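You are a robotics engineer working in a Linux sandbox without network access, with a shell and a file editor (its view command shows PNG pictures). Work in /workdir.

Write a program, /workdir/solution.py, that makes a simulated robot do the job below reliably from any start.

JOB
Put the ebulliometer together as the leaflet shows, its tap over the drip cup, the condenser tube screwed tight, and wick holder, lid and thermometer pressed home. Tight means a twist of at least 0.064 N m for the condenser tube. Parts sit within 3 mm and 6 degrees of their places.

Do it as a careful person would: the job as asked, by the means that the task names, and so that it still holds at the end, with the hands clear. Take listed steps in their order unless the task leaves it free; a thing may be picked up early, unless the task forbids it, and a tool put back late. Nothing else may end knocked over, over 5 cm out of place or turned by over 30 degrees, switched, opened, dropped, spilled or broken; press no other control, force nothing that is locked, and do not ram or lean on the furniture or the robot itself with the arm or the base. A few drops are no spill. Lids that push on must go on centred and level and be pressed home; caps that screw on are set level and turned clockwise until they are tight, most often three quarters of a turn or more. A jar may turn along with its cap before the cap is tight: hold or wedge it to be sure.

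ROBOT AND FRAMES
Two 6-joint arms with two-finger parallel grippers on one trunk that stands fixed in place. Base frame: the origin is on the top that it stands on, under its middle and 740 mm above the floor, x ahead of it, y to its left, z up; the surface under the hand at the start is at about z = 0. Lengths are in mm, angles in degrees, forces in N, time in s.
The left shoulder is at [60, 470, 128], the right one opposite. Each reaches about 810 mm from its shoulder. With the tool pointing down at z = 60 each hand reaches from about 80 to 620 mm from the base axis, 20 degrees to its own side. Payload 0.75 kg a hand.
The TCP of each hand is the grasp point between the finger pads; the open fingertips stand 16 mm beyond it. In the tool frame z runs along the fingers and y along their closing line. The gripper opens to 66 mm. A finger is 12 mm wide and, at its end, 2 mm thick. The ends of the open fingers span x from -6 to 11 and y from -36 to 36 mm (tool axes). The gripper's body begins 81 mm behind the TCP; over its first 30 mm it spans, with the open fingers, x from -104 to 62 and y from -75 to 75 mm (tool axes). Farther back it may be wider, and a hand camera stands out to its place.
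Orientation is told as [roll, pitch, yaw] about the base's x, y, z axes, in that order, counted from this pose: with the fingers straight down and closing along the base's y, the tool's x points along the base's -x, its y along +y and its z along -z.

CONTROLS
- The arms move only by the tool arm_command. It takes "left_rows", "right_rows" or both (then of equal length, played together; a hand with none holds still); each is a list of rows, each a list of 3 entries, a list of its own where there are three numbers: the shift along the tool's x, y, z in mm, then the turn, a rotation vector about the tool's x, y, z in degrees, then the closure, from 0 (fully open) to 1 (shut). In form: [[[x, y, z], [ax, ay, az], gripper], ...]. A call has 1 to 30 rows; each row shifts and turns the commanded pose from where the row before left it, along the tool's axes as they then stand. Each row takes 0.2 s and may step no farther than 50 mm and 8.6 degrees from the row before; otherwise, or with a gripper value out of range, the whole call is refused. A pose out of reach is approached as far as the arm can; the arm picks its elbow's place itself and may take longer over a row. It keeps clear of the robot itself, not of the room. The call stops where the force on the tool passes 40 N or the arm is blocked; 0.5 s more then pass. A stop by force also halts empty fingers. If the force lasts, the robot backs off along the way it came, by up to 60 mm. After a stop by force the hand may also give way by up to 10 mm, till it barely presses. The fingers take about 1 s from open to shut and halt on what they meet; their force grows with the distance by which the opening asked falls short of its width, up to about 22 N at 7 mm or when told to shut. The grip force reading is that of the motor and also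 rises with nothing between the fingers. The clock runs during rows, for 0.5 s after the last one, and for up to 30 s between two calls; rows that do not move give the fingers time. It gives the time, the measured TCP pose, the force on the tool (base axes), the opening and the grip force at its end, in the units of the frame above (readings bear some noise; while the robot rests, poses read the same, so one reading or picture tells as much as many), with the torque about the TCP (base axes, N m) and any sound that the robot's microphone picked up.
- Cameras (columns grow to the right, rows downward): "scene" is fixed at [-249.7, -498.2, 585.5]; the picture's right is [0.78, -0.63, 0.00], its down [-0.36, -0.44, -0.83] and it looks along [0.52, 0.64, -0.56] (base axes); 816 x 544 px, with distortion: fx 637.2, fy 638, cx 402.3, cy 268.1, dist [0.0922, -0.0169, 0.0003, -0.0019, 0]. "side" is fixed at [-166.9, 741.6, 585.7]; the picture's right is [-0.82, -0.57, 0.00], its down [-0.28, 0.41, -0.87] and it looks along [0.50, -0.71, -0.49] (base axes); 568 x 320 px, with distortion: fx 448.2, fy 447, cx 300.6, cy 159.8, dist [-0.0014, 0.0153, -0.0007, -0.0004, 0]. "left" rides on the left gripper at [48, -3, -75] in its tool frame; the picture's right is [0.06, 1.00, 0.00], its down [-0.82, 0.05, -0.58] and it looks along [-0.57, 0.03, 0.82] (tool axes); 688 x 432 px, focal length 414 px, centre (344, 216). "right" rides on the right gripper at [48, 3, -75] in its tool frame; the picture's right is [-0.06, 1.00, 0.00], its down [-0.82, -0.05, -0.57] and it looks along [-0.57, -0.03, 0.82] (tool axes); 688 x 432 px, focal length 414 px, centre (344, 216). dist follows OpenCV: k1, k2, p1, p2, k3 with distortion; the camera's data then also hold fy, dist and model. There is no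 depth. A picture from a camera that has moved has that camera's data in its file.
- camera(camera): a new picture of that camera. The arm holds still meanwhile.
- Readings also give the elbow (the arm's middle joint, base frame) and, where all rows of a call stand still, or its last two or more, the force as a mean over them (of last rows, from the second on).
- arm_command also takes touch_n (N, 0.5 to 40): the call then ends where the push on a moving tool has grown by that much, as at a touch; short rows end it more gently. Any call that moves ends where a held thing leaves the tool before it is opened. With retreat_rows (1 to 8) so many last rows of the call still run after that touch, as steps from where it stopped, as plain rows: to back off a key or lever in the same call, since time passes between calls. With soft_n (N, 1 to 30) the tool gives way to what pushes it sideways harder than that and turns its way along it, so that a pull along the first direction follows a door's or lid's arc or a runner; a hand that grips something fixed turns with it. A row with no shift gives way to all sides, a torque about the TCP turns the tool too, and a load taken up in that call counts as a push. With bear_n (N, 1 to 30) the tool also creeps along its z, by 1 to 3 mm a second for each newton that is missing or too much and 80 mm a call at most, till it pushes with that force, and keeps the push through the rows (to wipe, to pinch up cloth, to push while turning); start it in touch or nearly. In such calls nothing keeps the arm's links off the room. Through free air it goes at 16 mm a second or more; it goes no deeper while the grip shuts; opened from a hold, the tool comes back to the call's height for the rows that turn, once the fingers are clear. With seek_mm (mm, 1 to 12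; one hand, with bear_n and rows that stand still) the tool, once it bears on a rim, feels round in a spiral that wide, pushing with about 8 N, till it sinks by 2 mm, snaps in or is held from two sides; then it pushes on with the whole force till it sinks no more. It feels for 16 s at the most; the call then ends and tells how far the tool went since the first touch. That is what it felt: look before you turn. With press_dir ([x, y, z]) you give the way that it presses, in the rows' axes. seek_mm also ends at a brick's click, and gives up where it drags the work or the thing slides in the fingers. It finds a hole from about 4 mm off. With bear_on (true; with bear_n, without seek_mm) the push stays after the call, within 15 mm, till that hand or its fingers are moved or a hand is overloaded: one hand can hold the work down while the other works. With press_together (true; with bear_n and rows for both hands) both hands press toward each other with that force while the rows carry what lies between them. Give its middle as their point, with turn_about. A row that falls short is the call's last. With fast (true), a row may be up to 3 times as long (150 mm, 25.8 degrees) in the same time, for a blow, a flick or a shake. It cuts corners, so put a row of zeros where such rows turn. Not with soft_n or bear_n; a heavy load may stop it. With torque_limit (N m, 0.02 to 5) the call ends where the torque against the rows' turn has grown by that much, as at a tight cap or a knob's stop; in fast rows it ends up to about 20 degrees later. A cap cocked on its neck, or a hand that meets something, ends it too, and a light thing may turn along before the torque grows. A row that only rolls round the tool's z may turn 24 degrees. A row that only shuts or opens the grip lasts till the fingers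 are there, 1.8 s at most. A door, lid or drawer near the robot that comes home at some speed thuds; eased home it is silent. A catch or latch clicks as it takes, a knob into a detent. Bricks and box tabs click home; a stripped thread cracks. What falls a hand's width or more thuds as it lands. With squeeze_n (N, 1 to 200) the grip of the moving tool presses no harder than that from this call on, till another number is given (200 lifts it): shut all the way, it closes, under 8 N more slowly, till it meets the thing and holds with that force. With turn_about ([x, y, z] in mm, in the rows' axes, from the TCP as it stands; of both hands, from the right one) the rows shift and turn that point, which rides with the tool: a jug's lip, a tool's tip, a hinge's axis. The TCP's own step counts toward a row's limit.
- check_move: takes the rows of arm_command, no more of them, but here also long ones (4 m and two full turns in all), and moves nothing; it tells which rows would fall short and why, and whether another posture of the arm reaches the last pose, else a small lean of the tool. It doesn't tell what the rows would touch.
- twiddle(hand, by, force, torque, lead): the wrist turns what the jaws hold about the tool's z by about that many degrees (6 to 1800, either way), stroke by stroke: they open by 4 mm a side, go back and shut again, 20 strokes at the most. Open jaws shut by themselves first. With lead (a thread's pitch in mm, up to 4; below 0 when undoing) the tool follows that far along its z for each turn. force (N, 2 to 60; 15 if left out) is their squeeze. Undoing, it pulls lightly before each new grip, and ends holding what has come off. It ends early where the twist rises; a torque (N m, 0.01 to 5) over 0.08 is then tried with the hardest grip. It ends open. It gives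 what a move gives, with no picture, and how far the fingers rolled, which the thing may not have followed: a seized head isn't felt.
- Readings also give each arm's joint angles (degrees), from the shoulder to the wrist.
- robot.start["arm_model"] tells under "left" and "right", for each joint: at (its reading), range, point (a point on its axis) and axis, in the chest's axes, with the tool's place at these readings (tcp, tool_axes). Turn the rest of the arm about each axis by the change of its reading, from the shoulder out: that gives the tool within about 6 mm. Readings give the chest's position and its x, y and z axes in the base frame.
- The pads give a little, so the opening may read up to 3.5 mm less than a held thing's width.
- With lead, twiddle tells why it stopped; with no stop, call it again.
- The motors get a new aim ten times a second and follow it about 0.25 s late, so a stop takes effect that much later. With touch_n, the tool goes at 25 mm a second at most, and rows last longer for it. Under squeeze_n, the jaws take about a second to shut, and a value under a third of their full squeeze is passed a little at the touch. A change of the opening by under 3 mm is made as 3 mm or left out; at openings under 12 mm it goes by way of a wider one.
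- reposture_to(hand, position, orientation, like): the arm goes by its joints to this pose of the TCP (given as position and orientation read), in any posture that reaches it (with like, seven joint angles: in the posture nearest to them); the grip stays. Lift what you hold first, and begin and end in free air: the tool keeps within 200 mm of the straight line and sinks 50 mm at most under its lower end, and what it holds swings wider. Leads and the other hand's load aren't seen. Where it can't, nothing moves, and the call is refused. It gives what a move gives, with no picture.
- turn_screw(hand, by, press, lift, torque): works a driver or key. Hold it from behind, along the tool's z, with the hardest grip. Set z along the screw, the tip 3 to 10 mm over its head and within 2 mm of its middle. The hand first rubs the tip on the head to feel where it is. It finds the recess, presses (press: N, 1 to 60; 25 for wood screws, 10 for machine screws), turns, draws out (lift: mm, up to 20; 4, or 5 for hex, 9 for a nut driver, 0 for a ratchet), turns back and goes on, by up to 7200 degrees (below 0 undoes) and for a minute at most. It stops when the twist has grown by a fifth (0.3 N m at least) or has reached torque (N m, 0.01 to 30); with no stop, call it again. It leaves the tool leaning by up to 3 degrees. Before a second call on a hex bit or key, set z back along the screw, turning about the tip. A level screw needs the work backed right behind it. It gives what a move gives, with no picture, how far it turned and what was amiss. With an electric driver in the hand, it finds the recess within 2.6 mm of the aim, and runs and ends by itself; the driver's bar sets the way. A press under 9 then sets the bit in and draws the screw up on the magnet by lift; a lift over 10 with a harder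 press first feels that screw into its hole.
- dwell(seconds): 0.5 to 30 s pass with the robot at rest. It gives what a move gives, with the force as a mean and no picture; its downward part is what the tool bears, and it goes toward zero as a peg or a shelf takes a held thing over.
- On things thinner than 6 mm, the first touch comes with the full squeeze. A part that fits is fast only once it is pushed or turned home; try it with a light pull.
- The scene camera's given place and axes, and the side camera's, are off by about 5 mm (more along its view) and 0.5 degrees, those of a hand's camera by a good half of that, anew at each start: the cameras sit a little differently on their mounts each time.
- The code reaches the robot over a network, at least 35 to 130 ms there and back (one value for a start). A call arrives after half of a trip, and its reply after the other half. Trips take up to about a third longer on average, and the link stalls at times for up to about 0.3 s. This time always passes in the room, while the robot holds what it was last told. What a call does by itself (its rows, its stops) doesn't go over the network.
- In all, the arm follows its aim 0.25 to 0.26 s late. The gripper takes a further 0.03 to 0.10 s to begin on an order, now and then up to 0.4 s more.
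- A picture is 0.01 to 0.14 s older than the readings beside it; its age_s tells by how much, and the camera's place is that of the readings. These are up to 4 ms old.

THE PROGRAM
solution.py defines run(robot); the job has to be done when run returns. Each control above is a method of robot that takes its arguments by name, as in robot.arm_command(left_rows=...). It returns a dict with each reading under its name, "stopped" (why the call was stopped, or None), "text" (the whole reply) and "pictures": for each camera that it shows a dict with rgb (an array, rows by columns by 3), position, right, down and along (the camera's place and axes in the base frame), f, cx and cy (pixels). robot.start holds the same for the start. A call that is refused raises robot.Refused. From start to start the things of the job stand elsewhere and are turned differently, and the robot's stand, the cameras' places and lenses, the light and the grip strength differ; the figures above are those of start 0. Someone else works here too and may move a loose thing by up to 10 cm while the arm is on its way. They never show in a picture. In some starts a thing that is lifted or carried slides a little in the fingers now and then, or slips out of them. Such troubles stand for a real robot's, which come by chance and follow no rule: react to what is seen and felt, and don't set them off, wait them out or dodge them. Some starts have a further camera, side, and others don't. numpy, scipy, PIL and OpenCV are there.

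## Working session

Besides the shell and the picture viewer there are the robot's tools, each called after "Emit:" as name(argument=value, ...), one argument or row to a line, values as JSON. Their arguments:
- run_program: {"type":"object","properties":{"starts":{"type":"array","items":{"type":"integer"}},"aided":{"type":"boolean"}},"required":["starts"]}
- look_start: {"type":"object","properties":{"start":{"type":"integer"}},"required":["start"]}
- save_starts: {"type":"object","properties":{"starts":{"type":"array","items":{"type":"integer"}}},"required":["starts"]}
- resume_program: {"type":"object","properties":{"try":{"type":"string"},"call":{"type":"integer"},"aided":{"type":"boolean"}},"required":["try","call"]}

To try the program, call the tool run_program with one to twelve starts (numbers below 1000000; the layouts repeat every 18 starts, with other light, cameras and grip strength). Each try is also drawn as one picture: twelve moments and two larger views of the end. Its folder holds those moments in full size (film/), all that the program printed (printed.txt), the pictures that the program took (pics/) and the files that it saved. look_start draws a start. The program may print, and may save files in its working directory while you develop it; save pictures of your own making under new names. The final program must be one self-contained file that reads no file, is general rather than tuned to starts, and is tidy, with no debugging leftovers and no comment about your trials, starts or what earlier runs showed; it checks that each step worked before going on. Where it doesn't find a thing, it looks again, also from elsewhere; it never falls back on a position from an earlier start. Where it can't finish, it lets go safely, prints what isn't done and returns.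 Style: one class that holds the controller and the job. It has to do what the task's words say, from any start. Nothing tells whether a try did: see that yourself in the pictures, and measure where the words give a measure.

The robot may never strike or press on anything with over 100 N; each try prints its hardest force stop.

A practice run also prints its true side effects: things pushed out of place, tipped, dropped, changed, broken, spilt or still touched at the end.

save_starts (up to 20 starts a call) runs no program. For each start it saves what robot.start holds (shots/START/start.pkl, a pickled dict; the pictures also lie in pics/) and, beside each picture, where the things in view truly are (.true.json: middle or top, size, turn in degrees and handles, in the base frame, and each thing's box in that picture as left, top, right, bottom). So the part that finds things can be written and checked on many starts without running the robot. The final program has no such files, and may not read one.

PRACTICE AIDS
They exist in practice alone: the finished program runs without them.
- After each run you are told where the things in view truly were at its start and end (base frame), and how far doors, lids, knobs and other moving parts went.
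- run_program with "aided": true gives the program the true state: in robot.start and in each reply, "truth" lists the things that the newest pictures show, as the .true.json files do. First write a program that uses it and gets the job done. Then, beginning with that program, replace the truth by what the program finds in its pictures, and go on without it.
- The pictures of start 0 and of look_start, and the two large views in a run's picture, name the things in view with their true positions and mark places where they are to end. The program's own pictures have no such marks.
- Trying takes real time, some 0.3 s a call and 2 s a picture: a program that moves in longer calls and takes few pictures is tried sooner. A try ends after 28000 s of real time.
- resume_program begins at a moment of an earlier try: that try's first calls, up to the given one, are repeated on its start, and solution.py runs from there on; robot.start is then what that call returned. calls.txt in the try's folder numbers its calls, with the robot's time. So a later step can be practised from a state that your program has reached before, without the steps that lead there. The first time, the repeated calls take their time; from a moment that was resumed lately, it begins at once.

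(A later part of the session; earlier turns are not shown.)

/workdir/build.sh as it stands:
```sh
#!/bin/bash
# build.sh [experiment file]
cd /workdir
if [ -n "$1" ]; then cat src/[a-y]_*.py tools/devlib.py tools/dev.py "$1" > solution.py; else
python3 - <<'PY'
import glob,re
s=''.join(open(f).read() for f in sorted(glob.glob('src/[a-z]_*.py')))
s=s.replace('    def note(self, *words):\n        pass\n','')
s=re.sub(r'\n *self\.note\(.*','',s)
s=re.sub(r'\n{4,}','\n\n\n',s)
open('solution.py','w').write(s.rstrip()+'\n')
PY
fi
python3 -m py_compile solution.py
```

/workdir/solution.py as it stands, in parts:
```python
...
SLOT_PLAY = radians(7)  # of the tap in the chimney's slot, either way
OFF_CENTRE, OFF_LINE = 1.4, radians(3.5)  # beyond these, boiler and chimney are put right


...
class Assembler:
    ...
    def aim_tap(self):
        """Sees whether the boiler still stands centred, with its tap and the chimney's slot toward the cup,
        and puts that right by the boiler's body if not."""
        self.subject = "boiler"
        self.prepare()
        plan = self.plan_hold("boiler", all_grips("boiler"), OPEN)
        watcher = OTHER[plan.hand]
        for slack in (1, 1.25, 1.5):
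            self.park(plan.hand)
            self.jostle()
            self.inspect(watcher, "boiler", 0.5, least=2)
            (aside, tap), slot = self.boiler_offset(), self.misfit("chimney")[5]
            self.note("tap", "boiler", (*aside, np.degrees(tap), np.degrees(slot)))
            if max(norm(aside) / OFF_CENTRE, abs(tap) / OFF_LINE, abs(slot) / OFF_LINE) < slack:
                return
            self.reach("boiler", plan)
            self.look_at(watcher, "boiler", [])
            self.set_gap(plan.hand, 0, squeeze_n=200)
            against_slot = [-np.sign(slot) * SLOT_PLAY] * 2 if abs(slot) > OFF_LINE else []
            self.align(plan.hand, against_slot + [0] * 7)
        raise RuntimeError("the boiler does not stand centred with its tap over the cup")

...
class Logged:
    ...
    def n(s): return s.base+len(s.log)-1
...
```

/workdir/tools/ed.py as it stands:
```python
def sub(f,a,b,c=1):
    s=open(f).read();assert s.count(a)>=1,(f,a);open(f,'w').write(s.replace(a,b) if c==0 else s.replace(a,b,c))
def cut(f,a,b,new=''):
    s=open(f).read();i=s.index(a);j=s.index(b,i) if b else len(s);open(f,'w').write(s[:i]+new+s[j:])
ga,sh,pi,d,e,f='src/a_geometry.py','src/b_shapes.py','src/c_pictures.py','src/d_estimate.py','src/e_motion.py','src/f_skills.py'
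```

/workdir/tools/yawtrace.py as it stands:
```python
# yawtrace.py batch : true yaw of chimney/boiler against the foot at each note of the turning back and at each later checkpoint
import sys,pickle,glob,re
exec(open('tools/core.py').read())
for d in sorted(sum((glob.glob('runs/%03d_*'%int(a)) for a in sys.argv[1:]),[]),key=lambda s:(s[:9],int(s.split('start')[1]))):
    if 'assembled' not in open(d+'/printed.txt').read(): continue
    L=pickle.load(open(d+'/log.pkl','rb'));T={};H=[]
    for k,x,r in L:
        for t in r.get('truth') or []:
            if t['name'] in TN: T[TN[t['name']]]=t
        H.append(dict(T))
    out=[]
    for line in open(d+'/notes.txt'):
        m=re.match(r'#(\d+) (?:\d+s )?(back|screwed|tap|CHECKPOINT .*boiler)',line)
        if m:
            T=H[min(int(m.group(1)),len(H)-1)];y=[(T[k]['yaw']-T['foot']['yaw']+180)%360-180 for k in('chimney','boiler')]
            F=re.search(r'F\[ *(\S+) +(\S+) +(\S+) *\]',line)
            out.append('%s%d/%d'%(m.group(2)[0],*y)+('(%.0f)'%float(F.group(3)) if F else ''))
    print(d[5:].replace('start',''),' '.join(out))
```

Emit:
run_program(
  starts=[239,238,240,243,246,248,249,251],
  aided=true,
)

```text
start 239: the program ran to its end; ended at 1003 s after 669 calls; force stops 0; side effects: none; picture: runs/037_start239/film.png
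truly, at the start (base frame, mm): ebulliometer foot middle [201.0, 195.0, 13.0], turned -144.0 degrees; spirit lamp middle [162.0, -1.0, 17.0], turned -122.0 degrees; slotted chimney middle [382.0, 187.0, 38.0], turned -94.0 degrees; copper boiler middle [366.0, 303.0, 47.0], turned -90.0 degrees; cooling jacket middle [386.0, 43.0, 31.0], turned 161.0 degrees; drip cup middle [279.0, 340.0, 19.0], turned 14.0 degrees; wick holder middle [355.0, -49.0, 38.0], turned -108.0 degrees; condenser tube middle [335.0, -110.0, 74.0], turned -108.0 degrees; jacket lid middle [159.0, -236.0, 7.0], turned 103.0 degrees; thermometer middle [315.0, -172.0, 105.0], turned -108.0 degrees; thermometer holder middle [335.0, -110.0, 17.0], turned -108.0 degrees; ebulliometer leaflet middle [598.0, 204.0, 133.0], turned -92.0 degrees
truly, at the end (base frame, mm): ebulliometer foot middle [201.0, 195.0, 13.0], turned -144.0 degrees; spirit lamp middle [213.0, 177.0, 32.0], turned 36.0 degrees; slotted chimney middle [213.0, 177.0, 53.0], turned -146.0 degrees; copper boiler middle [203.0, 192.0, 119.0], turned -144.0 degrees; cooling jacket middle [224.0, 186.0, 204.0], turned -136.0 degrees; drip cup middle [176.0, 228.0, 34.0], turned 8.0 degrees; condenser tube middle [224.0, 186.0, 199.0], turned -129.0 degrees; jacket lid middle [224.0, 186.0, 234.0], turned 83.0 degrees; thermometer middle [198.0, 167.0, 236.0], turned -157.0 degrees
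screwed: 1 -1
forced: turn -13
est 2.4 tap -0.0 slot -0.4 | true 2.2 0 -1
est 1.7 tap -4.9 slot -1.6 | true 1.7 -5 -2
est 1.0 tap 0.0 slot -0.9 | true 0.8 0 -2
The ebulliometer is assembled.

start 238: the program ran to its end; ended at 1021 s after 685 calls; force stops 0; side effects: none; picture: runs/037_start238/film.png
truly, at the start (base frame, mm): ebulliometer foot middle [298.0, 221.0, 13.0], turned -21.0 degrees; spirit lamp middle [286.0, 70.0, 17.0], turned -8.0 degrees; slotted chimney middle [107.0, 147.0, 38.0], turned 40.0 degrees; copper boiler middle [305.0, 504.0, 47.0], turned 62.0 degrees; cooling jacket middle [48.0, 229.0, 31.0], turned -158.0 degrees; drip cup middle [323.0, 589.0, 19.0], turned -8.0 degrees; wick holder middle [305.0, -87.0, 38.0], turned -80.0 degrees; condenser tube middle [317.0, -151.0, 74.0], turned -80.0 degrees; jacket lid middle [494.0, -184.0, 7.0], turned -27.0 degrees; thermometer middle [328.0, -215.0, 105.0], turned -80.0 degrees; thermometer holder middle [317.0, -151.0, 17.0], turned -80.0 degrees; ebulliometer leaflet middle [532.0, 300.0, 133.0], turned -88.0 degrees
truly, at the end (base frame, mm): ebulliometer foot middle [298.0, 221.0, 13.0], turned -21.0 degrees; spirit lamp middle [307.0, 238.0, 32.0], turned -154.0 degrees; slotted chimney middle [306.0, 240.0, 53.0], turned -23.0 degrees; copper boiler middle [298.0, 223.0, 119.0], turned -22.0 degrees; cooling jacket middle [293.0, 243.0, 204.0], turned -36.0 degrees; drip cup middle [284.0, 182.0, 34.0], turned 111.0 degrees; wick holder middle [307.0, 238.0, 53.0], turned -159.0 degrees; condenser tube middle [293.0, 243.0, 199.0], turned -128.0 degrees; jacket lid middle [293.0, 243.0, 234.0], turned -97.0 degrees; thermometer middle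 [322.0, 231.0, 236.0], turned -113.0 degrees; ebulliometer leaflet middle [532.0, 300.0, 133.0], turned -88.0 degrees
screwed: -1 -3
Trying again: the lid does not show where it was.
forced: turn 13
est 2.5 tap 1.3 slot -1.0 | true 3.1 0 -1
est 1.0 tap -0.2 slot -2.0 | true 1.4 -1 -2
The ebulliometer is assembled.

start 240: the program ran to its end; ended at 893 s after 584 calls; force stops 0; side effects: none; picture: runs/037_start240/film.png
truly, at the start (base frame, mm): ebulliometer foot middle [295.0, 37.0, 13.0], turned -137.0 degrees; spirit lamp middle [423.0, 199.0, 17.0], turned 101.0 degrees; slotted chimney middle [246.0, 241.0, 38.0], turned -15.0 degrees; copper boiler middle [255.0, 372.0, 47.0], turned 102.0 degrees; cooling jacket middle [81.0, -23.0, 31.0], turned -88.0 degrees; drip cup middle [136.0, 275.0, 19.0], turned -112.0 degrees; wick holder middle [280.0, -117.0, 38.0], turned -104.0 degrees; condenser tube middle [264.0, -180.0, 74.0], turned -104.0 degrees; jacket lid middle [461.0, -220.0, 7.0], turned 84.0 degrees; thermometer middle [248.0, -243.0, 105.0], turned -104.0 degrees; thermometer holder middle [264.0, -180.0, 17.0], turned -104.0 degrees; ebulliometer leaflet middle [619.0, 125.0, 133.0], turned -82.0 degrees
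truly, at the end (base frame, mm): ebulliometer foot middle [295.0, 37.0, 13.0], turned -137.0 degrees; spirit lamp middle [309.0, 22.0, 32.0], turned 155.0 degrees; slotted chimney middle [310.0, 23.0, 53.0], turned -136.0 degrees; copper boiler middle [297.0, 35.0, 119.0], turned -137.0 degrees; cooling jacket middle [318.0, 32.0, 204.0], turned -147.0 degrees; drip cup middle [268.0, 67.0, 34.0], turned -167.0 degrees; condenser tube middle [318.0, 31.0, 199.0], turned -47.0 degrees; jacket lid middle [318.0, 32.0, 234.0], turned 83.0 degrees; thermometer middle [295.0, 10.0, 236.0], turned 164.0 degrees
screwed: 0 -1
forced: turn 13
est 0.1 tap -0.1 slot 0.8 | true 0.2 0 1
The ebulliometer is assembled.

start 243: the program ran to its end; ended at 924 s after 631 calls; force stops 0; side effects: none; picture: runs/037_start243/film.png
truly, at the start (base frame, mm): ebulliometer foot middle [203.0, -34.0, 13.0], turned 110.0 degrees; spirit lamp middle [54.0, -184.0, 17.0], turned -1.0 degrees; slotted chimney middle [256.0, 244.0, 38.0], turned -171.0 degrees; copper boiler middle [377.0, 271.0, 47.0], turned 18.0 degrees; cooling jacket middle [214.0, -244.0, 31.0], turned 128.0 degrees; drip cup middle [165.0, 331.0, 19.0], turned 82.0 degrees; wick holder middle [416.0, -60.0, 38.0], turned -108.0 degrees; condenser tube middle [396.0, -122.0, 74.0], turned -108.0 degrees; jacket lid middle [118.0, 105.0, 7.0], turned 73.0 degrees; thermometer middle [376.0, -184.0, 105.0], turned -108.0 degrees; thermometer holder middle [396.0, -122.0, 17.0], turned -108.0 degrees; ebulliometer leaflet middle [572.0, -83.0, 133.0], turned -87.0 degrees
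truly, at the end (base frame, mm): ebulliometer foot middle [203.0, -34.0, 13.0], turned 110.0 degrees; spirit lamp middle [185.0, -39.0, 32.0], turned -51.0 degrees; slotted chimney middle [184.0, -40.0, 53.0], turned 110.0 degrees; copper boiler middle [201.0, -35.0, 119.0], turned 109.0 degrees; cooling jacket middle [190.0, -53.0, 204.0], turned -96.0 degrees; drip cup middle [242.0, -20.0, 34.0], turned -98.0 degrees; wick holder middle [185.0, -39.0, 53.0], turned -175.0 degrees; condenser tube middle [190.0, -53.0, 199.0], turned 34.0 degrees; jacket lid middle [190.0, -53.0, 234.0], turned 171.0 degrees; thermometer middle [179.0, -23.0, 236.0], turned -103.0 degrees
screwed: 0 -1
forced: turn 13
est 2.6 tap 0.8 slot -0.5 | true 2.0 0 0
est 0.6 tap -0.5 slot -1.2 | true 1.1 -1 0
The ebulliometer is assembled.

start 246: the program ran to its end; ended at 938 s after 630 calls; force stops 0; side effects: none; picture: runs/037_start246/film.png
truly, at the start (base frame, mm): ebulliometer foot middle [200.0, -97.0, 13.0], turned 67.0 degrees; spirit lamp middle [416.0, -88.0, 17.0], turned 21.0 degrees; slotted chimney middle [468.0, 84.0, 38.0], turned -94.0 degrees; copper boiler middle [381.0, 231.0, 47.0], turned -132.0 degrees; cooling jacket middle [332.0, 59.0, 31.0], turned -29.0 degrees; drip cup middle [268.0, 110.0, 19.0], turned 2.0 degrees; wick holder middle [280.0, -265.0, 38.0], turned -70.0 degrees; condenser tube middle [302.0, -327.0, 74.0], turned -70.0 degrees; jacket lid middle [462.0, -179.0, 7.0], turned 124.0 degrees; thermometer middle [324.0, -388.0, 105.0], turned -70.0 degrees; thermometer holder middle [302.0, -327.0, 17.0], turned -70.0 degrees; ebulliometer leaflet middle [634.0, -69.0, 133.0], turned -85.0 degrees
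truly, at the end (base frame, mm): ebulliometer foot middle [200.0, -97.0, 13.0], turned 67.0 degrees; slotted chimney middle [181.0, -88.0, 53.0], turned 67.0 degrees; copper boiler middle [198.0, -95.0, 119.0], turned 67.0 degrees; cooling jacket middle [178.0, -100.0, 204.0], turned -136.0 degrees; drip cup middle [239.0, -114.0, 34.0], turned -69.0 degrees; wick holder middle [181.0, -89.0, 53.0], turned 108.0 degrees; condenser tube middle [177.0, -100.0, 199.0], turned 96.0 degrees; jacket lid middle [178.0, -100.0, 234.0], turned -112.0 degrees; thermometer middle [190.0, -71.0, 236.0], turned 95.0 degrees; thermometer holder middle [302.0, -328.0, 17.0], turned -70.0 degrees
screwed: 0 -1
forced: turn 13
est 1.2 tap -0.0 slot -0.0 | true 1.2 0 0
The ebulliometer is assembled.

start 248: the program ran to its end; ended at 1038 s after 691 calls; force stops 0; side effects: none; picture: runs/037_start248/film.png
truly, at the start (base frame, mm): ebulliometer foot middle [267.0, -84.0, 13.0], turned -179.0 degrees; spirit lamp middle [184.0, 40.0, 17.0], turned -154.0 degrees; slotted chimney middle [107.0, 211.0, 38.0], turned -150.0 degrees; copper boiler middle [332.0, 178.0, 47.0], turned -139.0 degrees; cooling jacket middle [116.0, -231.0, 31.0], turned 41.0 degrees; drip cup middle [441.0, 178.0, 19.0], turned 105.0 degrees; wick holder middle [418.0, -213.0, 38.0], turned -116.0 degrees; condenser tube middle [390.0, -272.0, 74.0], turned -116.0 degrees; jacket lid middle [273.0, -267.0, 7.0], turned 78.0 degrees; thermometer middle [361.0, -330.0, 105.0], turned -116.0 degrees; thermometer holder middle [390.0, -272.0, 17.0], turned -116.0 degrees; ebulliometer leaflet middle [644.0, 12.0, 133.0], turned -85.0 degrees
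truly, at the end (base frame, mm): ebulliometer foot middle [267.0, -84.0, 13.0], turned -179.0 degrees; spirit lamp middle [269.0, -104.0, 32.0], turned -128.0 degrees; slotted chimney middle [267.0, -104.0, 53.0], turned -177.0 degrees; copper boiler middle [267.0, -86.0, 119.0], turned -178.0 degrees; cooling jacket middle [281.0, -103.0, 204.0], turned 164.0 degrees; drip cup middle [266.0, -43.0, 34.0], turned 108.0 degrees; wick holder middle [269.0, -104.0, 53.0], turned 36.0 degrees; condenser tube middle [280.0, -103.0, 199.0], turned -60.0 degrees; jacket lid middle [281.0, -103.0, 234.0], turned 161.0 degrees; thermometer middle [249.0, -104.0, 236.0], turned 30.0 degrees; thermometer holder middle [388.0, -275.0, 17.0], turned -116.0 degrees
Trying again: the fingers do not hold the wick.
screwed: -1 -2
Trying again: the jacket does not show where it was.
forced: turn -13
est 2.5 tap -1.7 slot -1.6 | true 2.3 -2 -1
est 1.3 tap -7.1 slot -3.5 | true 2.0 -7 -3
est 0.7 tap 0.8 slot 2.6 | true 0.8 1 2
The ebulliometer is assembled.

start 249: the program ran to its end; ended at 1054 s after 683 calls; force stops 0; side effects: none; picture: runs/037_start249/film.png
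truly, at the start (base frame, mm): ebulliometer foot middle [358.0, -147.0, 13.0], turned 0.0 degrees; spirit lamp middle [157.0, 59.0, 17.0], turned -128.0 degrees; slotted chimney middle [228.0, 247.0, 38.0], turned -159.0 degrees; copper boiler middle [436.0, 9.0, 47.0], turned -153.0 degrees; cooling jacket middle [233.0, -517.0, 31.0], turned 46.0 degrees; drip cup middle [375.0, 132.0, 19.0], turned 62.0 degrees; wick holder middle [451.0, -293.0, 38.0], turned -104.0 degrees; condenser tube middle [435.0, -356.0, 74.0], turned -104.0 degrees; jacket lid middle [166.0, -289.0, 7.0], turned 10.0 degrees; thermometer middle [419.0, -419.0, 105.0], turned -104.0 degrees; thermometer holder middle [435.0, -356.0, 17.0], turned -104.0 degrees
truly, at the end (base frame, mm): ebulliometer foot middle [358.0, -147.0, 13.0], turned 0.0 degrees; spirit lamp middle [359.0, -126.0, 32.0], turned -96.0 degrees; slotted chimney middle [359.0, -127.0, 53.0], turned 1.0 degrees; copper boiler middle [359.0, -145.0, 119.0], turned 0.0 degrees; cooling jacket middle [345.0, -128.0, 204.0], turned -113.0 degrees; drip cup middle [359.0, -188.0, 34.0], turned 15.0 degrees; condenser tube middle [345.0, -128.0, 199.0], turned -57.0 degrees; jacket lid middle [345.0, -128.0, 234.0], turned -118.0 degrees; thermometer middle [378.0, -128.0, 236.0], turned 46.0 degrees; thermometer holder middle [431.0, -357.0, 17.0], turned -103.0 degrees
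screwed: 1 0
forced: turn 13
est 1.4 tap -0.2 slot -2.8 | true 2.5 0 0
est 0.2 tap 0.5 slot -2.3 | true 1.2 0 1
The ebulliometer is assembled.

start 251: the program ran to its end; ended at 974 s after 631 calls; force stops 0; side effects: none; picture: runs/037_start251/film.png
truly, at the start (base frame, mm): ebulliometer foot middle [345.0, 58.0, 13.0], turned -179.0 degrees; spirit lamp middle [516.0, 288.0, 17.0], turned 105.0 degrees; slotted chimney middle [20.0, 203.0, 38.0], turned 121.0 degrees; copper boiler middle [301.0, 392.0, 47.0], turned 104.0 degrees; cooling jacket middle [108.0, 155.0, 31.0], turned -140.0 degrees; drip cup middle [385.0, 210.0, 19.0], turned 15.0 degrees; wick holder middle [394.0, -73.0, 38.0], turned -101.0 degrees; condenser tube middle [382.0, -137.0, 74.0], turned -101.0 degrees; jacket lid middle [135.0, -144.0, 7.0], turned -117.0 degrees; thermometer middle [370.0, -201.0, 105.0], turned -101.0 degrees; thermometer holder middle [382.0, -137.0, 17.0], turned -101.0 degrees; ebulliometer leaflet middle [569.0, -10.0, 133.0], turned -95.0 degrees
truly, at the end (base frame, mm): ebulliometer foot middle [345.0, 58.0, 13.0], turned -179.0 degrees; spirit lamp middle [347.0, 39.0, 32.0], turned 73.0 degrees; slotted chimney middle [346.0, 37.0, 53.0], turned 179.0 degrees; copper boiler middle [345.0, 54.0, 119.0], turned 180.0 degrees; cooling jacket middle [359.0, 37.0, 204.0], turned -77.0 degrees; drip cup middle [344.0, 100.0, 34.0], turned -105.0 degrees; wick holder middle [347.0, 39.0, 53.0], turned -44.0 degrees; condenser tube middle [358.0, 37.0, 199.0], turned -76.0 degrees; jacket lid middle [359.0, 37.0, 234.0], turned -76.0 degrees; thermometer middle [326.0, 37.0, 236.0], turned -90.0 degrees
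screwed: 0 0
forced: turn -13
est 2.5 tap 0.0 slot -0.7 | true 2.4 0 -1
est 0.7 tap -1.3 slot -1.7 | true 1.1 -1 -2
The ebulliometer is assembled.
```

```bash
cd /workdir && for r in 037_start239 037_start248; do echo "== $r"; n=$(grep -n "CHECKPOINT.*thermometer" runs/$r/notes.txt | head -1 | cut -d: -f1); tail -n +$n runs/$r/notes.txt | grep -v " view " | cut -c1-175 | sed 's/CHECKPOINT.*/CP/;s/w\[[^]]*\] a\[[^]]*\] //' ; done; timeout 300 python3 tools/yawtrace.py 37 | cut -c1-130; grep -n "def reset_lead" -A10 src/e_motion.py; grep -n "def play" -A26 src/e_motion.py
```

```text
== 037_start239
#547 CP
#563 1203s back boiler sd 0.66 T[ 0.2  0.4 -0.1] tilt 0 yaw 3 [-0.29, 0.14, 0.85] F[ 1.   3.6 -0.4] gap 57.8
#565 1207s back boiler sd 0.79 T[-2.1  2.5 -0.1] tilt 0 yaw -6 [1.3, -2.56, -12.69] F[4.2 6.7 0.3] gap 57.8
#567 1210s back boiler sd 0.77 T[-1.1  2.5 -0.1] tilt 0 yaw -6 [1.46, -2.39, -12.46] F[1.4 9.  0. ] gap 57.8
#569 1214s back boiler sd 0.81 T[-0.2  0.1 -0.1] tilt 0 yaw -0 [-0.47, 2.99, -0.84] F[-4.1 -7.5  1.4] gap 57.8
#586 1240s tap boiler sd 0.47 T[ 1.   1.2 -0.1] tilt 0 yaw 1 [-1.61, 1.74, -0.03, -0.35]
#602 1265s back boiler sd 0.66 T[ 1.   1.2 -0.1] tilt 0 yaw 1 [-1.17, 1.56, -0.83] F[-2.9 -6.   1.4] gap 57.5
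#604 1268s back boiler sd 0.73 T[ 1.   1.2 -0.1] tilt 0 yaw 1 [-0.91, 0.79, 0.18] F[-5.4 -9.8  0.9] gap 57.5
#606 1271s back boiler sd 0.75 T[ 1.   1.2 -0.1] tilt 0 yaw 1 [-1.0, 0.84, 0.37] F[ 1.7  0.  -0.4] gap 57.5
#608 1274s back boiler sd 0.79 T[ 1.   2.2 -0.1] tilt 0 yaw 2 [-1.58, -0.11, -0.09] F[ 4.8  4.5 -0.9] gap 57.5
#610 1277s back boiler sd 0.78 T[-0.   1.2 -0.1] tilt 0 yaw 2 [-1.72, 0.12, -0.41] F[ 6.3  8.2 -1.3] gap 57.5
#612 1280s back boiler sd 0.77 T[-0.   1.2 -0.1] tilt 0 yaw 2 [-1.22, 0.21, -0.25] F[ 2.4  8.4 -1.6] gap 57.5
#614 1283s back boiler sd 0.77 T[-0.   1.2 -0.1] tilt 0 yaw 2 [-1.06, 0.33, -0.2] F[ 4.8  9.7 -1.3] gap 57.5
#629 1311s tap boiler sd 0.45 T[-1.2 -0.6 -0.1] tilt 0 yaw -3 [0.02, 1.66, -4.85, -1.57]
#646 1335s back boiler sd 0.75 T[-0.2 -0.6 -0.1] tilt 0 yaw -3 [-0.11, 1.39, -5.54] F[ 1.7  2.7 -0.6] gap 57.5
#648 1338s back boiler sd 0.90 T[ 0.2  0.4 -0.1] tilt 0 yaw 3 [0.34, 1.46, 0.36] F[-5.5 -9.8 -0.2] gap 57.5
#650 1341s back boiler sd 0.95 T[ 1.2  1.4 -0.1] tilt 0 yaw 3 [-1.43, 1.03, -0.13] F[-0.5 -1.2  0.3] gap 57.5
#652 1343s back boiler sd 0.93 T[ 0.2  1.4 -0.1] tilt 1 yaw 3 [-1.23, 0.15, 0.08] F[1.7 1.1 0.4] gap 57.5
#654 1346s back boiler sd 1.00 T[-0.   1.2 -0.1] tilt 0 yaw 2 [-0.98, 0.19, -0.08] F[3.3 5.7 0.1] gap 57.5
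#668 1368s tap boiler sd 0.48 T[-0.   1.2 -0.1] tilt 0 yaw 2 [-0.98, 0.22, 0.02, -0.9]
#668 CP
== 037_start248
#577 CP
#596 1253s back boiler sd 0.73 T[ 0.3  0.  -0.1] tilt 0 yaw 1 [0.55, -1.35, 0.74] F[-1.2  1.   1.3] gap 57.7
#598 1258s back boiler sd 0.82 T[-1.5  1.4 -0.1] tilt 0 yaw -8 [1.41, -1.53, -12.28] F[-0.4 -7.2  3.2] gap 57.7
#600 1261s back boiler sd 0.82 T[-0.8  1.4 -0.1] tilt 0 yaw -8 [1.89, -1.38, -12.87] F[-2.3 -7.7  3.8] gap 57.7
#602 1265s back boiler sd 0.85 T[ 1.7  0.  -0.1] tilt 0 yaw -1 [-2.03, 1.84, -0.38] F[-0.4  5.4 -2.3] gap 57.7
#616 1289s tap boiler sd 0.47 T[ 0.7  0.  -0.1] tilt 0 yaw -1 [-1.89, 1.59, -1.74, -1.6]
#629 1309s back boiler sd 0.68 T[ 0.7  0.  -0.1] tilt 0 yaw -1 [-1.82, 1.23, -0.92] F[-1.  -4.1  2.3] gap 57.5
#631 1313s back boiler sd 0.74 T[ 1.   2.  -0.1] tilt 0 yaw -0 [-1.65, -0.24, 1.01] F[-0.2  4.9 -4.6] gap 57.5
#633 1317s back boiler sd 0.76 T[-0.3  1.  -0.1] tilt 0 yaw -1 [-1.32, 0.29, -0.51] F[ 1.4 -4.3  1.5] gap 57.5
#635 1320s back boiler sd 0.76 T[-0.3  1.  -0.1] tilt 0 yaw -1 [-1.32, 0.18, -0.5] F[ 1.6  3.4 -2.3] gap 57.5
#637 1323s back boiler sd 0.78 T[ 0.   1.  -0.1] tilt 0 yaw -0 [-1.07, 0.22, -0.39] F[ 1.3  5.9 -2.8] gap 57.5
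#650 1343s tap boiler sd 0.47 T[-1.8  1.1 -0.1] tilt 0 yaw -4 [1.24, -0.28, -7.12, -3.5]
#663 1361s back boiler sd 0.68 T[-1.8  1.1 -0.1] tilt 0 yaw -4 [1.45, -0.67, -8.3] F[-1.  -4.2  1.7] gap 57.5
#665 1366s back boiler sd 0.85 T[-0.3  1.2 -0.1] tilt 0 yaw 6 [-0.25, -2.34, 10.7] F[ 0.   6.5 -6.2] gap 57.5
#667 1369s back boiler sd 0.82 T[-0.2  0.1 -0.1] tilt 0 yaw 3 [-0.05, -0.42, 6.4] F[-0.1 -5.6  4.1] gap 57.5
#669 1374s back boiler sd 0.83 T[-1.   0.  -0.1] tilt 0 yaw -3 [1.34, -0.42, -2.2] F[ 0.3 -3.8  1.5] gap 57.5
#671 1377s back boiler sd 0.85 T[-1.4  1.  -0.1] tilt 0 yaw -2 [1.13, -1.01, 1.93] F[-0.4  6.9 -4.5] gap 57.5
#673 1380s back boiler sd 0.84 T[-1.  -1.  -0.1] tilt 0 yaw -3 [0.59, 1.12, -1.59] F[ 0. -5.  2.] gap 57.5
#675 1384s back boiler sd 0.83 T[ 0.3  1.  -0.1] tilt 0 yaw -2 [-0.89, -0.98, -0.59] F[-0.3  6.7 -4.2] gap 57.5
#677 1387s back boiler sd 0.85 T[ 0.6  1.  -0.1] tilt 0 yaw -1 [-0.51, -0.28, -0.15] F[ 0.   7.3 -6.1] gap 57.5
#690 1404s tap boiler sd 0.47 T[ 0.6  1.  -0.1] tilt 0 yaw -1 [-0.51, -0.43, 0.8, 2.59]
#690 CP
037_238 C0/-2 C0/-1 b-7/-15(0) b-2/5(-3) b-1/6(-2) b-3/0(-4) b-3/-1(-3) s-3/-1 C-3/-1 C-3/-1 C-3/-1 C-3/-1 b-3/-1(-0) b3/11(0) b4/
037_239 C0/1 C0/1 b-6/-13(1) b0/7(0) b0/8(-0) b-1/1(-1) s-1/1 C-1/1 C-2/0 C-2/0 C-2/1 b-2/1(-0) b-6/-12(0) b-6/-12(0) b-1/-1(1) t-
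037_240 C-2/-2 C-2/-2 b-6/-13(7) b-1/7(1) b0/8(-3) b-1/0(-3) b-1/0(-6) s-1/0 C-1/0 C-1/0 C-1/0 C-1/0 b-1/0(2) b6/13(2) b6/13(2) b2
037_243 C0/-2 C0/-2 b-7/-14(-0) b-2/6(0) b-1/6(-0) b-1/0(0) s-1/0 C-1/0 C-1/0 C-1/0 C-1/0 b-1/0(2) b4/12(-4) b4/12(-3) b0/0(3) t0/
037_246 C-1/0 C-1/0 b-7/-15(2) b-1/3(3) b1/6(3) b1/1(4) b-1/0(4) s-1/0 C-1/0 C-1/0 C-1/0 C-1/-1 b-1/-1(-0) b5/12(0) b5/13(-0) b0/0
037_248 C2/2 C2/2 b-6/-13(-1) b-3/5(-0) b-1/7(-1) b-1/1(1) b-2/0(1) s-2/-1 C-2/-1 C-1/0 C-1/0 C-1/0 b-1/0(1) b-5/-13(3) b-6/-14(4)
037_249 C-1/-1 C-1/-1 b-7/-14(0) b0/6(2) b1/8(2) b0/1(-2) b0/1(-0) s0/1 C0/1 C0/1 C0/1 C0/1 b0/0(-1) b6/13(-0) b6/13(-0) b1/1(0) t
037_251 C2/3 C3/4 b-6/-13(-4) b0/7(0) b1/8(2) b0/1(-0) b0/0(1) s0/0 C0/0 C0/0 C0/0 C-1/0 b-1/0(2) b-5/-13(-2) b-5/-13(-3) b-1/-1(1
66:    def reset_lead(self, hand, before):
67-        """After a move through free air, each joint that has moved trails by its play."""
68-        moved = self.joints(hand) - before
69-        self.lead[hand] = np.where(abs(moved) > radians(0.15), np.sign(moved) * JOINT_PLAY,
70-                                   self.lead[hand].clip(-JOINT_PLAY, JOINT_PLAY))
71-
72-    def check_short(self, hand, tool):
73-        """Moves that are made without a planned route must not swing the hand round."""
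74-        if tool is None or norm(untwist(inv(self.tool(hand)) @ tool)[3:]) > radians(22):
75-            raise RuntimeError(f"the {hand} hand is not placed for the next move")
76-
40:    def play(self, hand, path, rest=0, **options):
41-        """Sends the steps between the rows of joints, then some rows of rest. Tells why it stopped."""
42-        tools = link_frames(hand, np.vstack([path] + [path[-1]] * rest))[2]
43-        rows = [[step[:3].tolist(), np.degrees(step[3:]).tolist(), self.closure[hand]]
44-                for step in untwist(inv(tools[:-1]) @ tools[1:])]
45-        before = self.joints(hand)
46-        for index in range(0, len(rows), 30):
47-            if self.send(hand, rows[index:index + 30], **options):
48-                break
49-        self.lead[hand] = self.lead[hand] + path[-1] - path[0] - (self.joints(hand) - before)
50-        return self.reading["stopped"]
51-
52-    def move(self, hand, change, pace=40.0, rest=1, **options):
53-        """Changes the joints through free air, along a straight line between them."""
54-        before = self.joints(hand)
55-        tools = link_frames(hand, before + np.linspace(0, 1, 21)[:, None] * change)[2]
56-        steps = untwist(inv(tools[:-1]) @ tools[1:])
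57-        count = int(20 * (norm(steps.reshape(-1, 2, 3), axis=2) / (pace, radians(8))).max()) + 1
58-        if count < 3:
59-            shares = np.linspace(0, 1, count + 1)
60-        else:  # with a gentle start and end
61-            shares = np.r_[0, np.linspace(0.4, count - 0.4, count + 1) / count, 1]
62-        stopped = self.play(hand, before + shares[:, None] * change, rest, **options)
63-        self.reset_lead(hand, before)
64-        return stopped
65-
66-    def reset_lead(self, hand, before):
```

```bash
cd /workdir && python3 - <<'E'
exec(open('tools/ed.py').read())
sub(f,'''            if max(norm(aside) / OFF_CENTRE, abs(tap) / OFF_LINE, abs(slot) / OFF_LINE) < slack:
                return
''','''            off_centre, tap_askew, slot_askew = np.abs([norm(aside), tap, slot]) > slack * LEEWAY
            if not (off_centre or tap_askew or slot_askew):
                return
''')
sub(f,'* 2 if abs(slot) > OFF_LINE else []','* 2 if slot_askew else []')
sub(d,'''OFF_CENTRE, OFF_LINE = 1.4, radians(3.5)  # beyond these, boiler and chimney are put right
''','''LEEWAY = np.array([1.4, radians(2.5), radians(3.5)])  # of the boiler's middle, its tap and the chimney's slot
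''')
E
./build.sh && diff view/solution_033.py solution.py; echo long: $(awk 'length>120' solution.py | wc -l); grep -n "note(\|truth\|open(\|OFF_" solution.py; cp solution.py view/solution_038.py; rm -rf view/src_ctx9; cp -r src view/src_ctx9
cat > tools/places.py <<'E'
# places.py < lines "start fx fy fyaw | x y (lamp) x y yaw (chimney) x y yaw (boiler) x y (jacket) x y (cup) x y (tube) x y (thermometer)"
import sys,numpy as np
def rot(a):
    a=np.radians(a);return np.array([[np.cos(a),-np.sin(a)],[np.sin(a),np.cos(a)]])
for line in sys.stdin:
    v=list(map(float,line.split()));k=int(v[0]);F,fy=np.array(v[1:3]),v[3];O=F+rot(fy)@[0,20]
    lamp,chim,cy,boil,by,jack,cup,tube,ther=np.array(v[4:6]),np.array(v[6:8]),v[8],np.array(v[9:11]),v[11],np.array(v[12:14]),np.array(v[14:16]),np.array(v[16:18]),np.array(v[18:20])
    B=boil+rot(by)@[0,17];n=np.linalg.norm;w=lambda a:(a+180)%360-180
    foot=[n(lamp-O),n(cup-O-rot(fy)@[0,-62]),n(chim-O),n(B-O),n(tube-O-rot(fy)@[-13,0]),n(jack-O-rot(fy)@[-13,0]),n(ther-O-rot(fy)@[19,0])]
    below=foot[:3]+[n(B-chim),n(tube-B-rot(by)@[-13,0]),n(jack-tube),n(ther-B-rot(by)@[19,0])]
    print(k,'worst vs foot %.1f, vs part below %.1f; chimney %.0f boiler %.0f deg'%(max(foot),max(below),w(cy-fy),w(by-fy)))
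E
```

```text
633c633,634
< SLOT_PLAY, YAW_LIMIT = radians(7), radians(3.5)  # of the tap in the chimney's slot, and over the cup
---
> SLOT_PLAY = radians(7)  # of the tap in the chimney's slot, either way
> LEEWAY = np.array([1.4, radians(2.5), radians(3.5)])  # of the boiler's middle, its tap and the chimney's slot
1358a1360,1361
>             elbow = np.degrees(self.joints_for(hand, goal @ holds)[..., 2])
>             leaving += np.nan_to_num(55 - elbow).clip(0) / 2  # a stretched arm sets things down jerkily
1742c1745
<         self.align(plan.hand, (SLOT_PLAY, 0, 0, 0))
---
>         self.align(plan.hand, [SLOT_PLAY] * 2 + [0] * 3)
1748c1751,1752
<         """Sees whether the tap is still over the cup, and turns the boiler by its body if it is not."""
---
>         """Sees whether the boiler still stands centred, with its tap and the chimney's slot toward the cup,
>         and puts that right by the boiler's body if not."""
1753,1756c1757,1764
<         self.park(plan.hand)
<         self.jostle()
<         self.inspect(watcher, "boiler", 0.5, least=2)
<         if abs(self.boiler_offset()[1]) > YAW_LIMIT:
---
>         for slack in (1, 1.25, 1.5):
>             self.park(plan.hand)
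>             self.jostle()
>             self.inspect(watcher, "boiler", 0.5, least=2)
>             (aside, tap), slot = self.boiler_offset(), self.misfit("chimney")[5]
>             off_centre, tap_askew, slot_askew = np.abs([norm(aside), tap, slot]) > slack * LEEWAY
>             if not (off_centre or tap_askew or slot_askew):
>                 return
1760,1762c1768,1770
<             self.align(plan.hand, (0, 0, 0, 0))
<         if abs(self.boiler_offset()[1]) > YAW_LIMIT:
<             raise RuntimeError("the tap is not over the middle of the cup")
---
>             against_slot = [-np.sign(slot) * SLOT_PLAY] * 2 if slot_askew else []
>             self.align(plan.hand, against_slot + [0] * 7)
>         raise RuntimeError("the boiler does not stand centred with its tap over the cup")
long: 0
```

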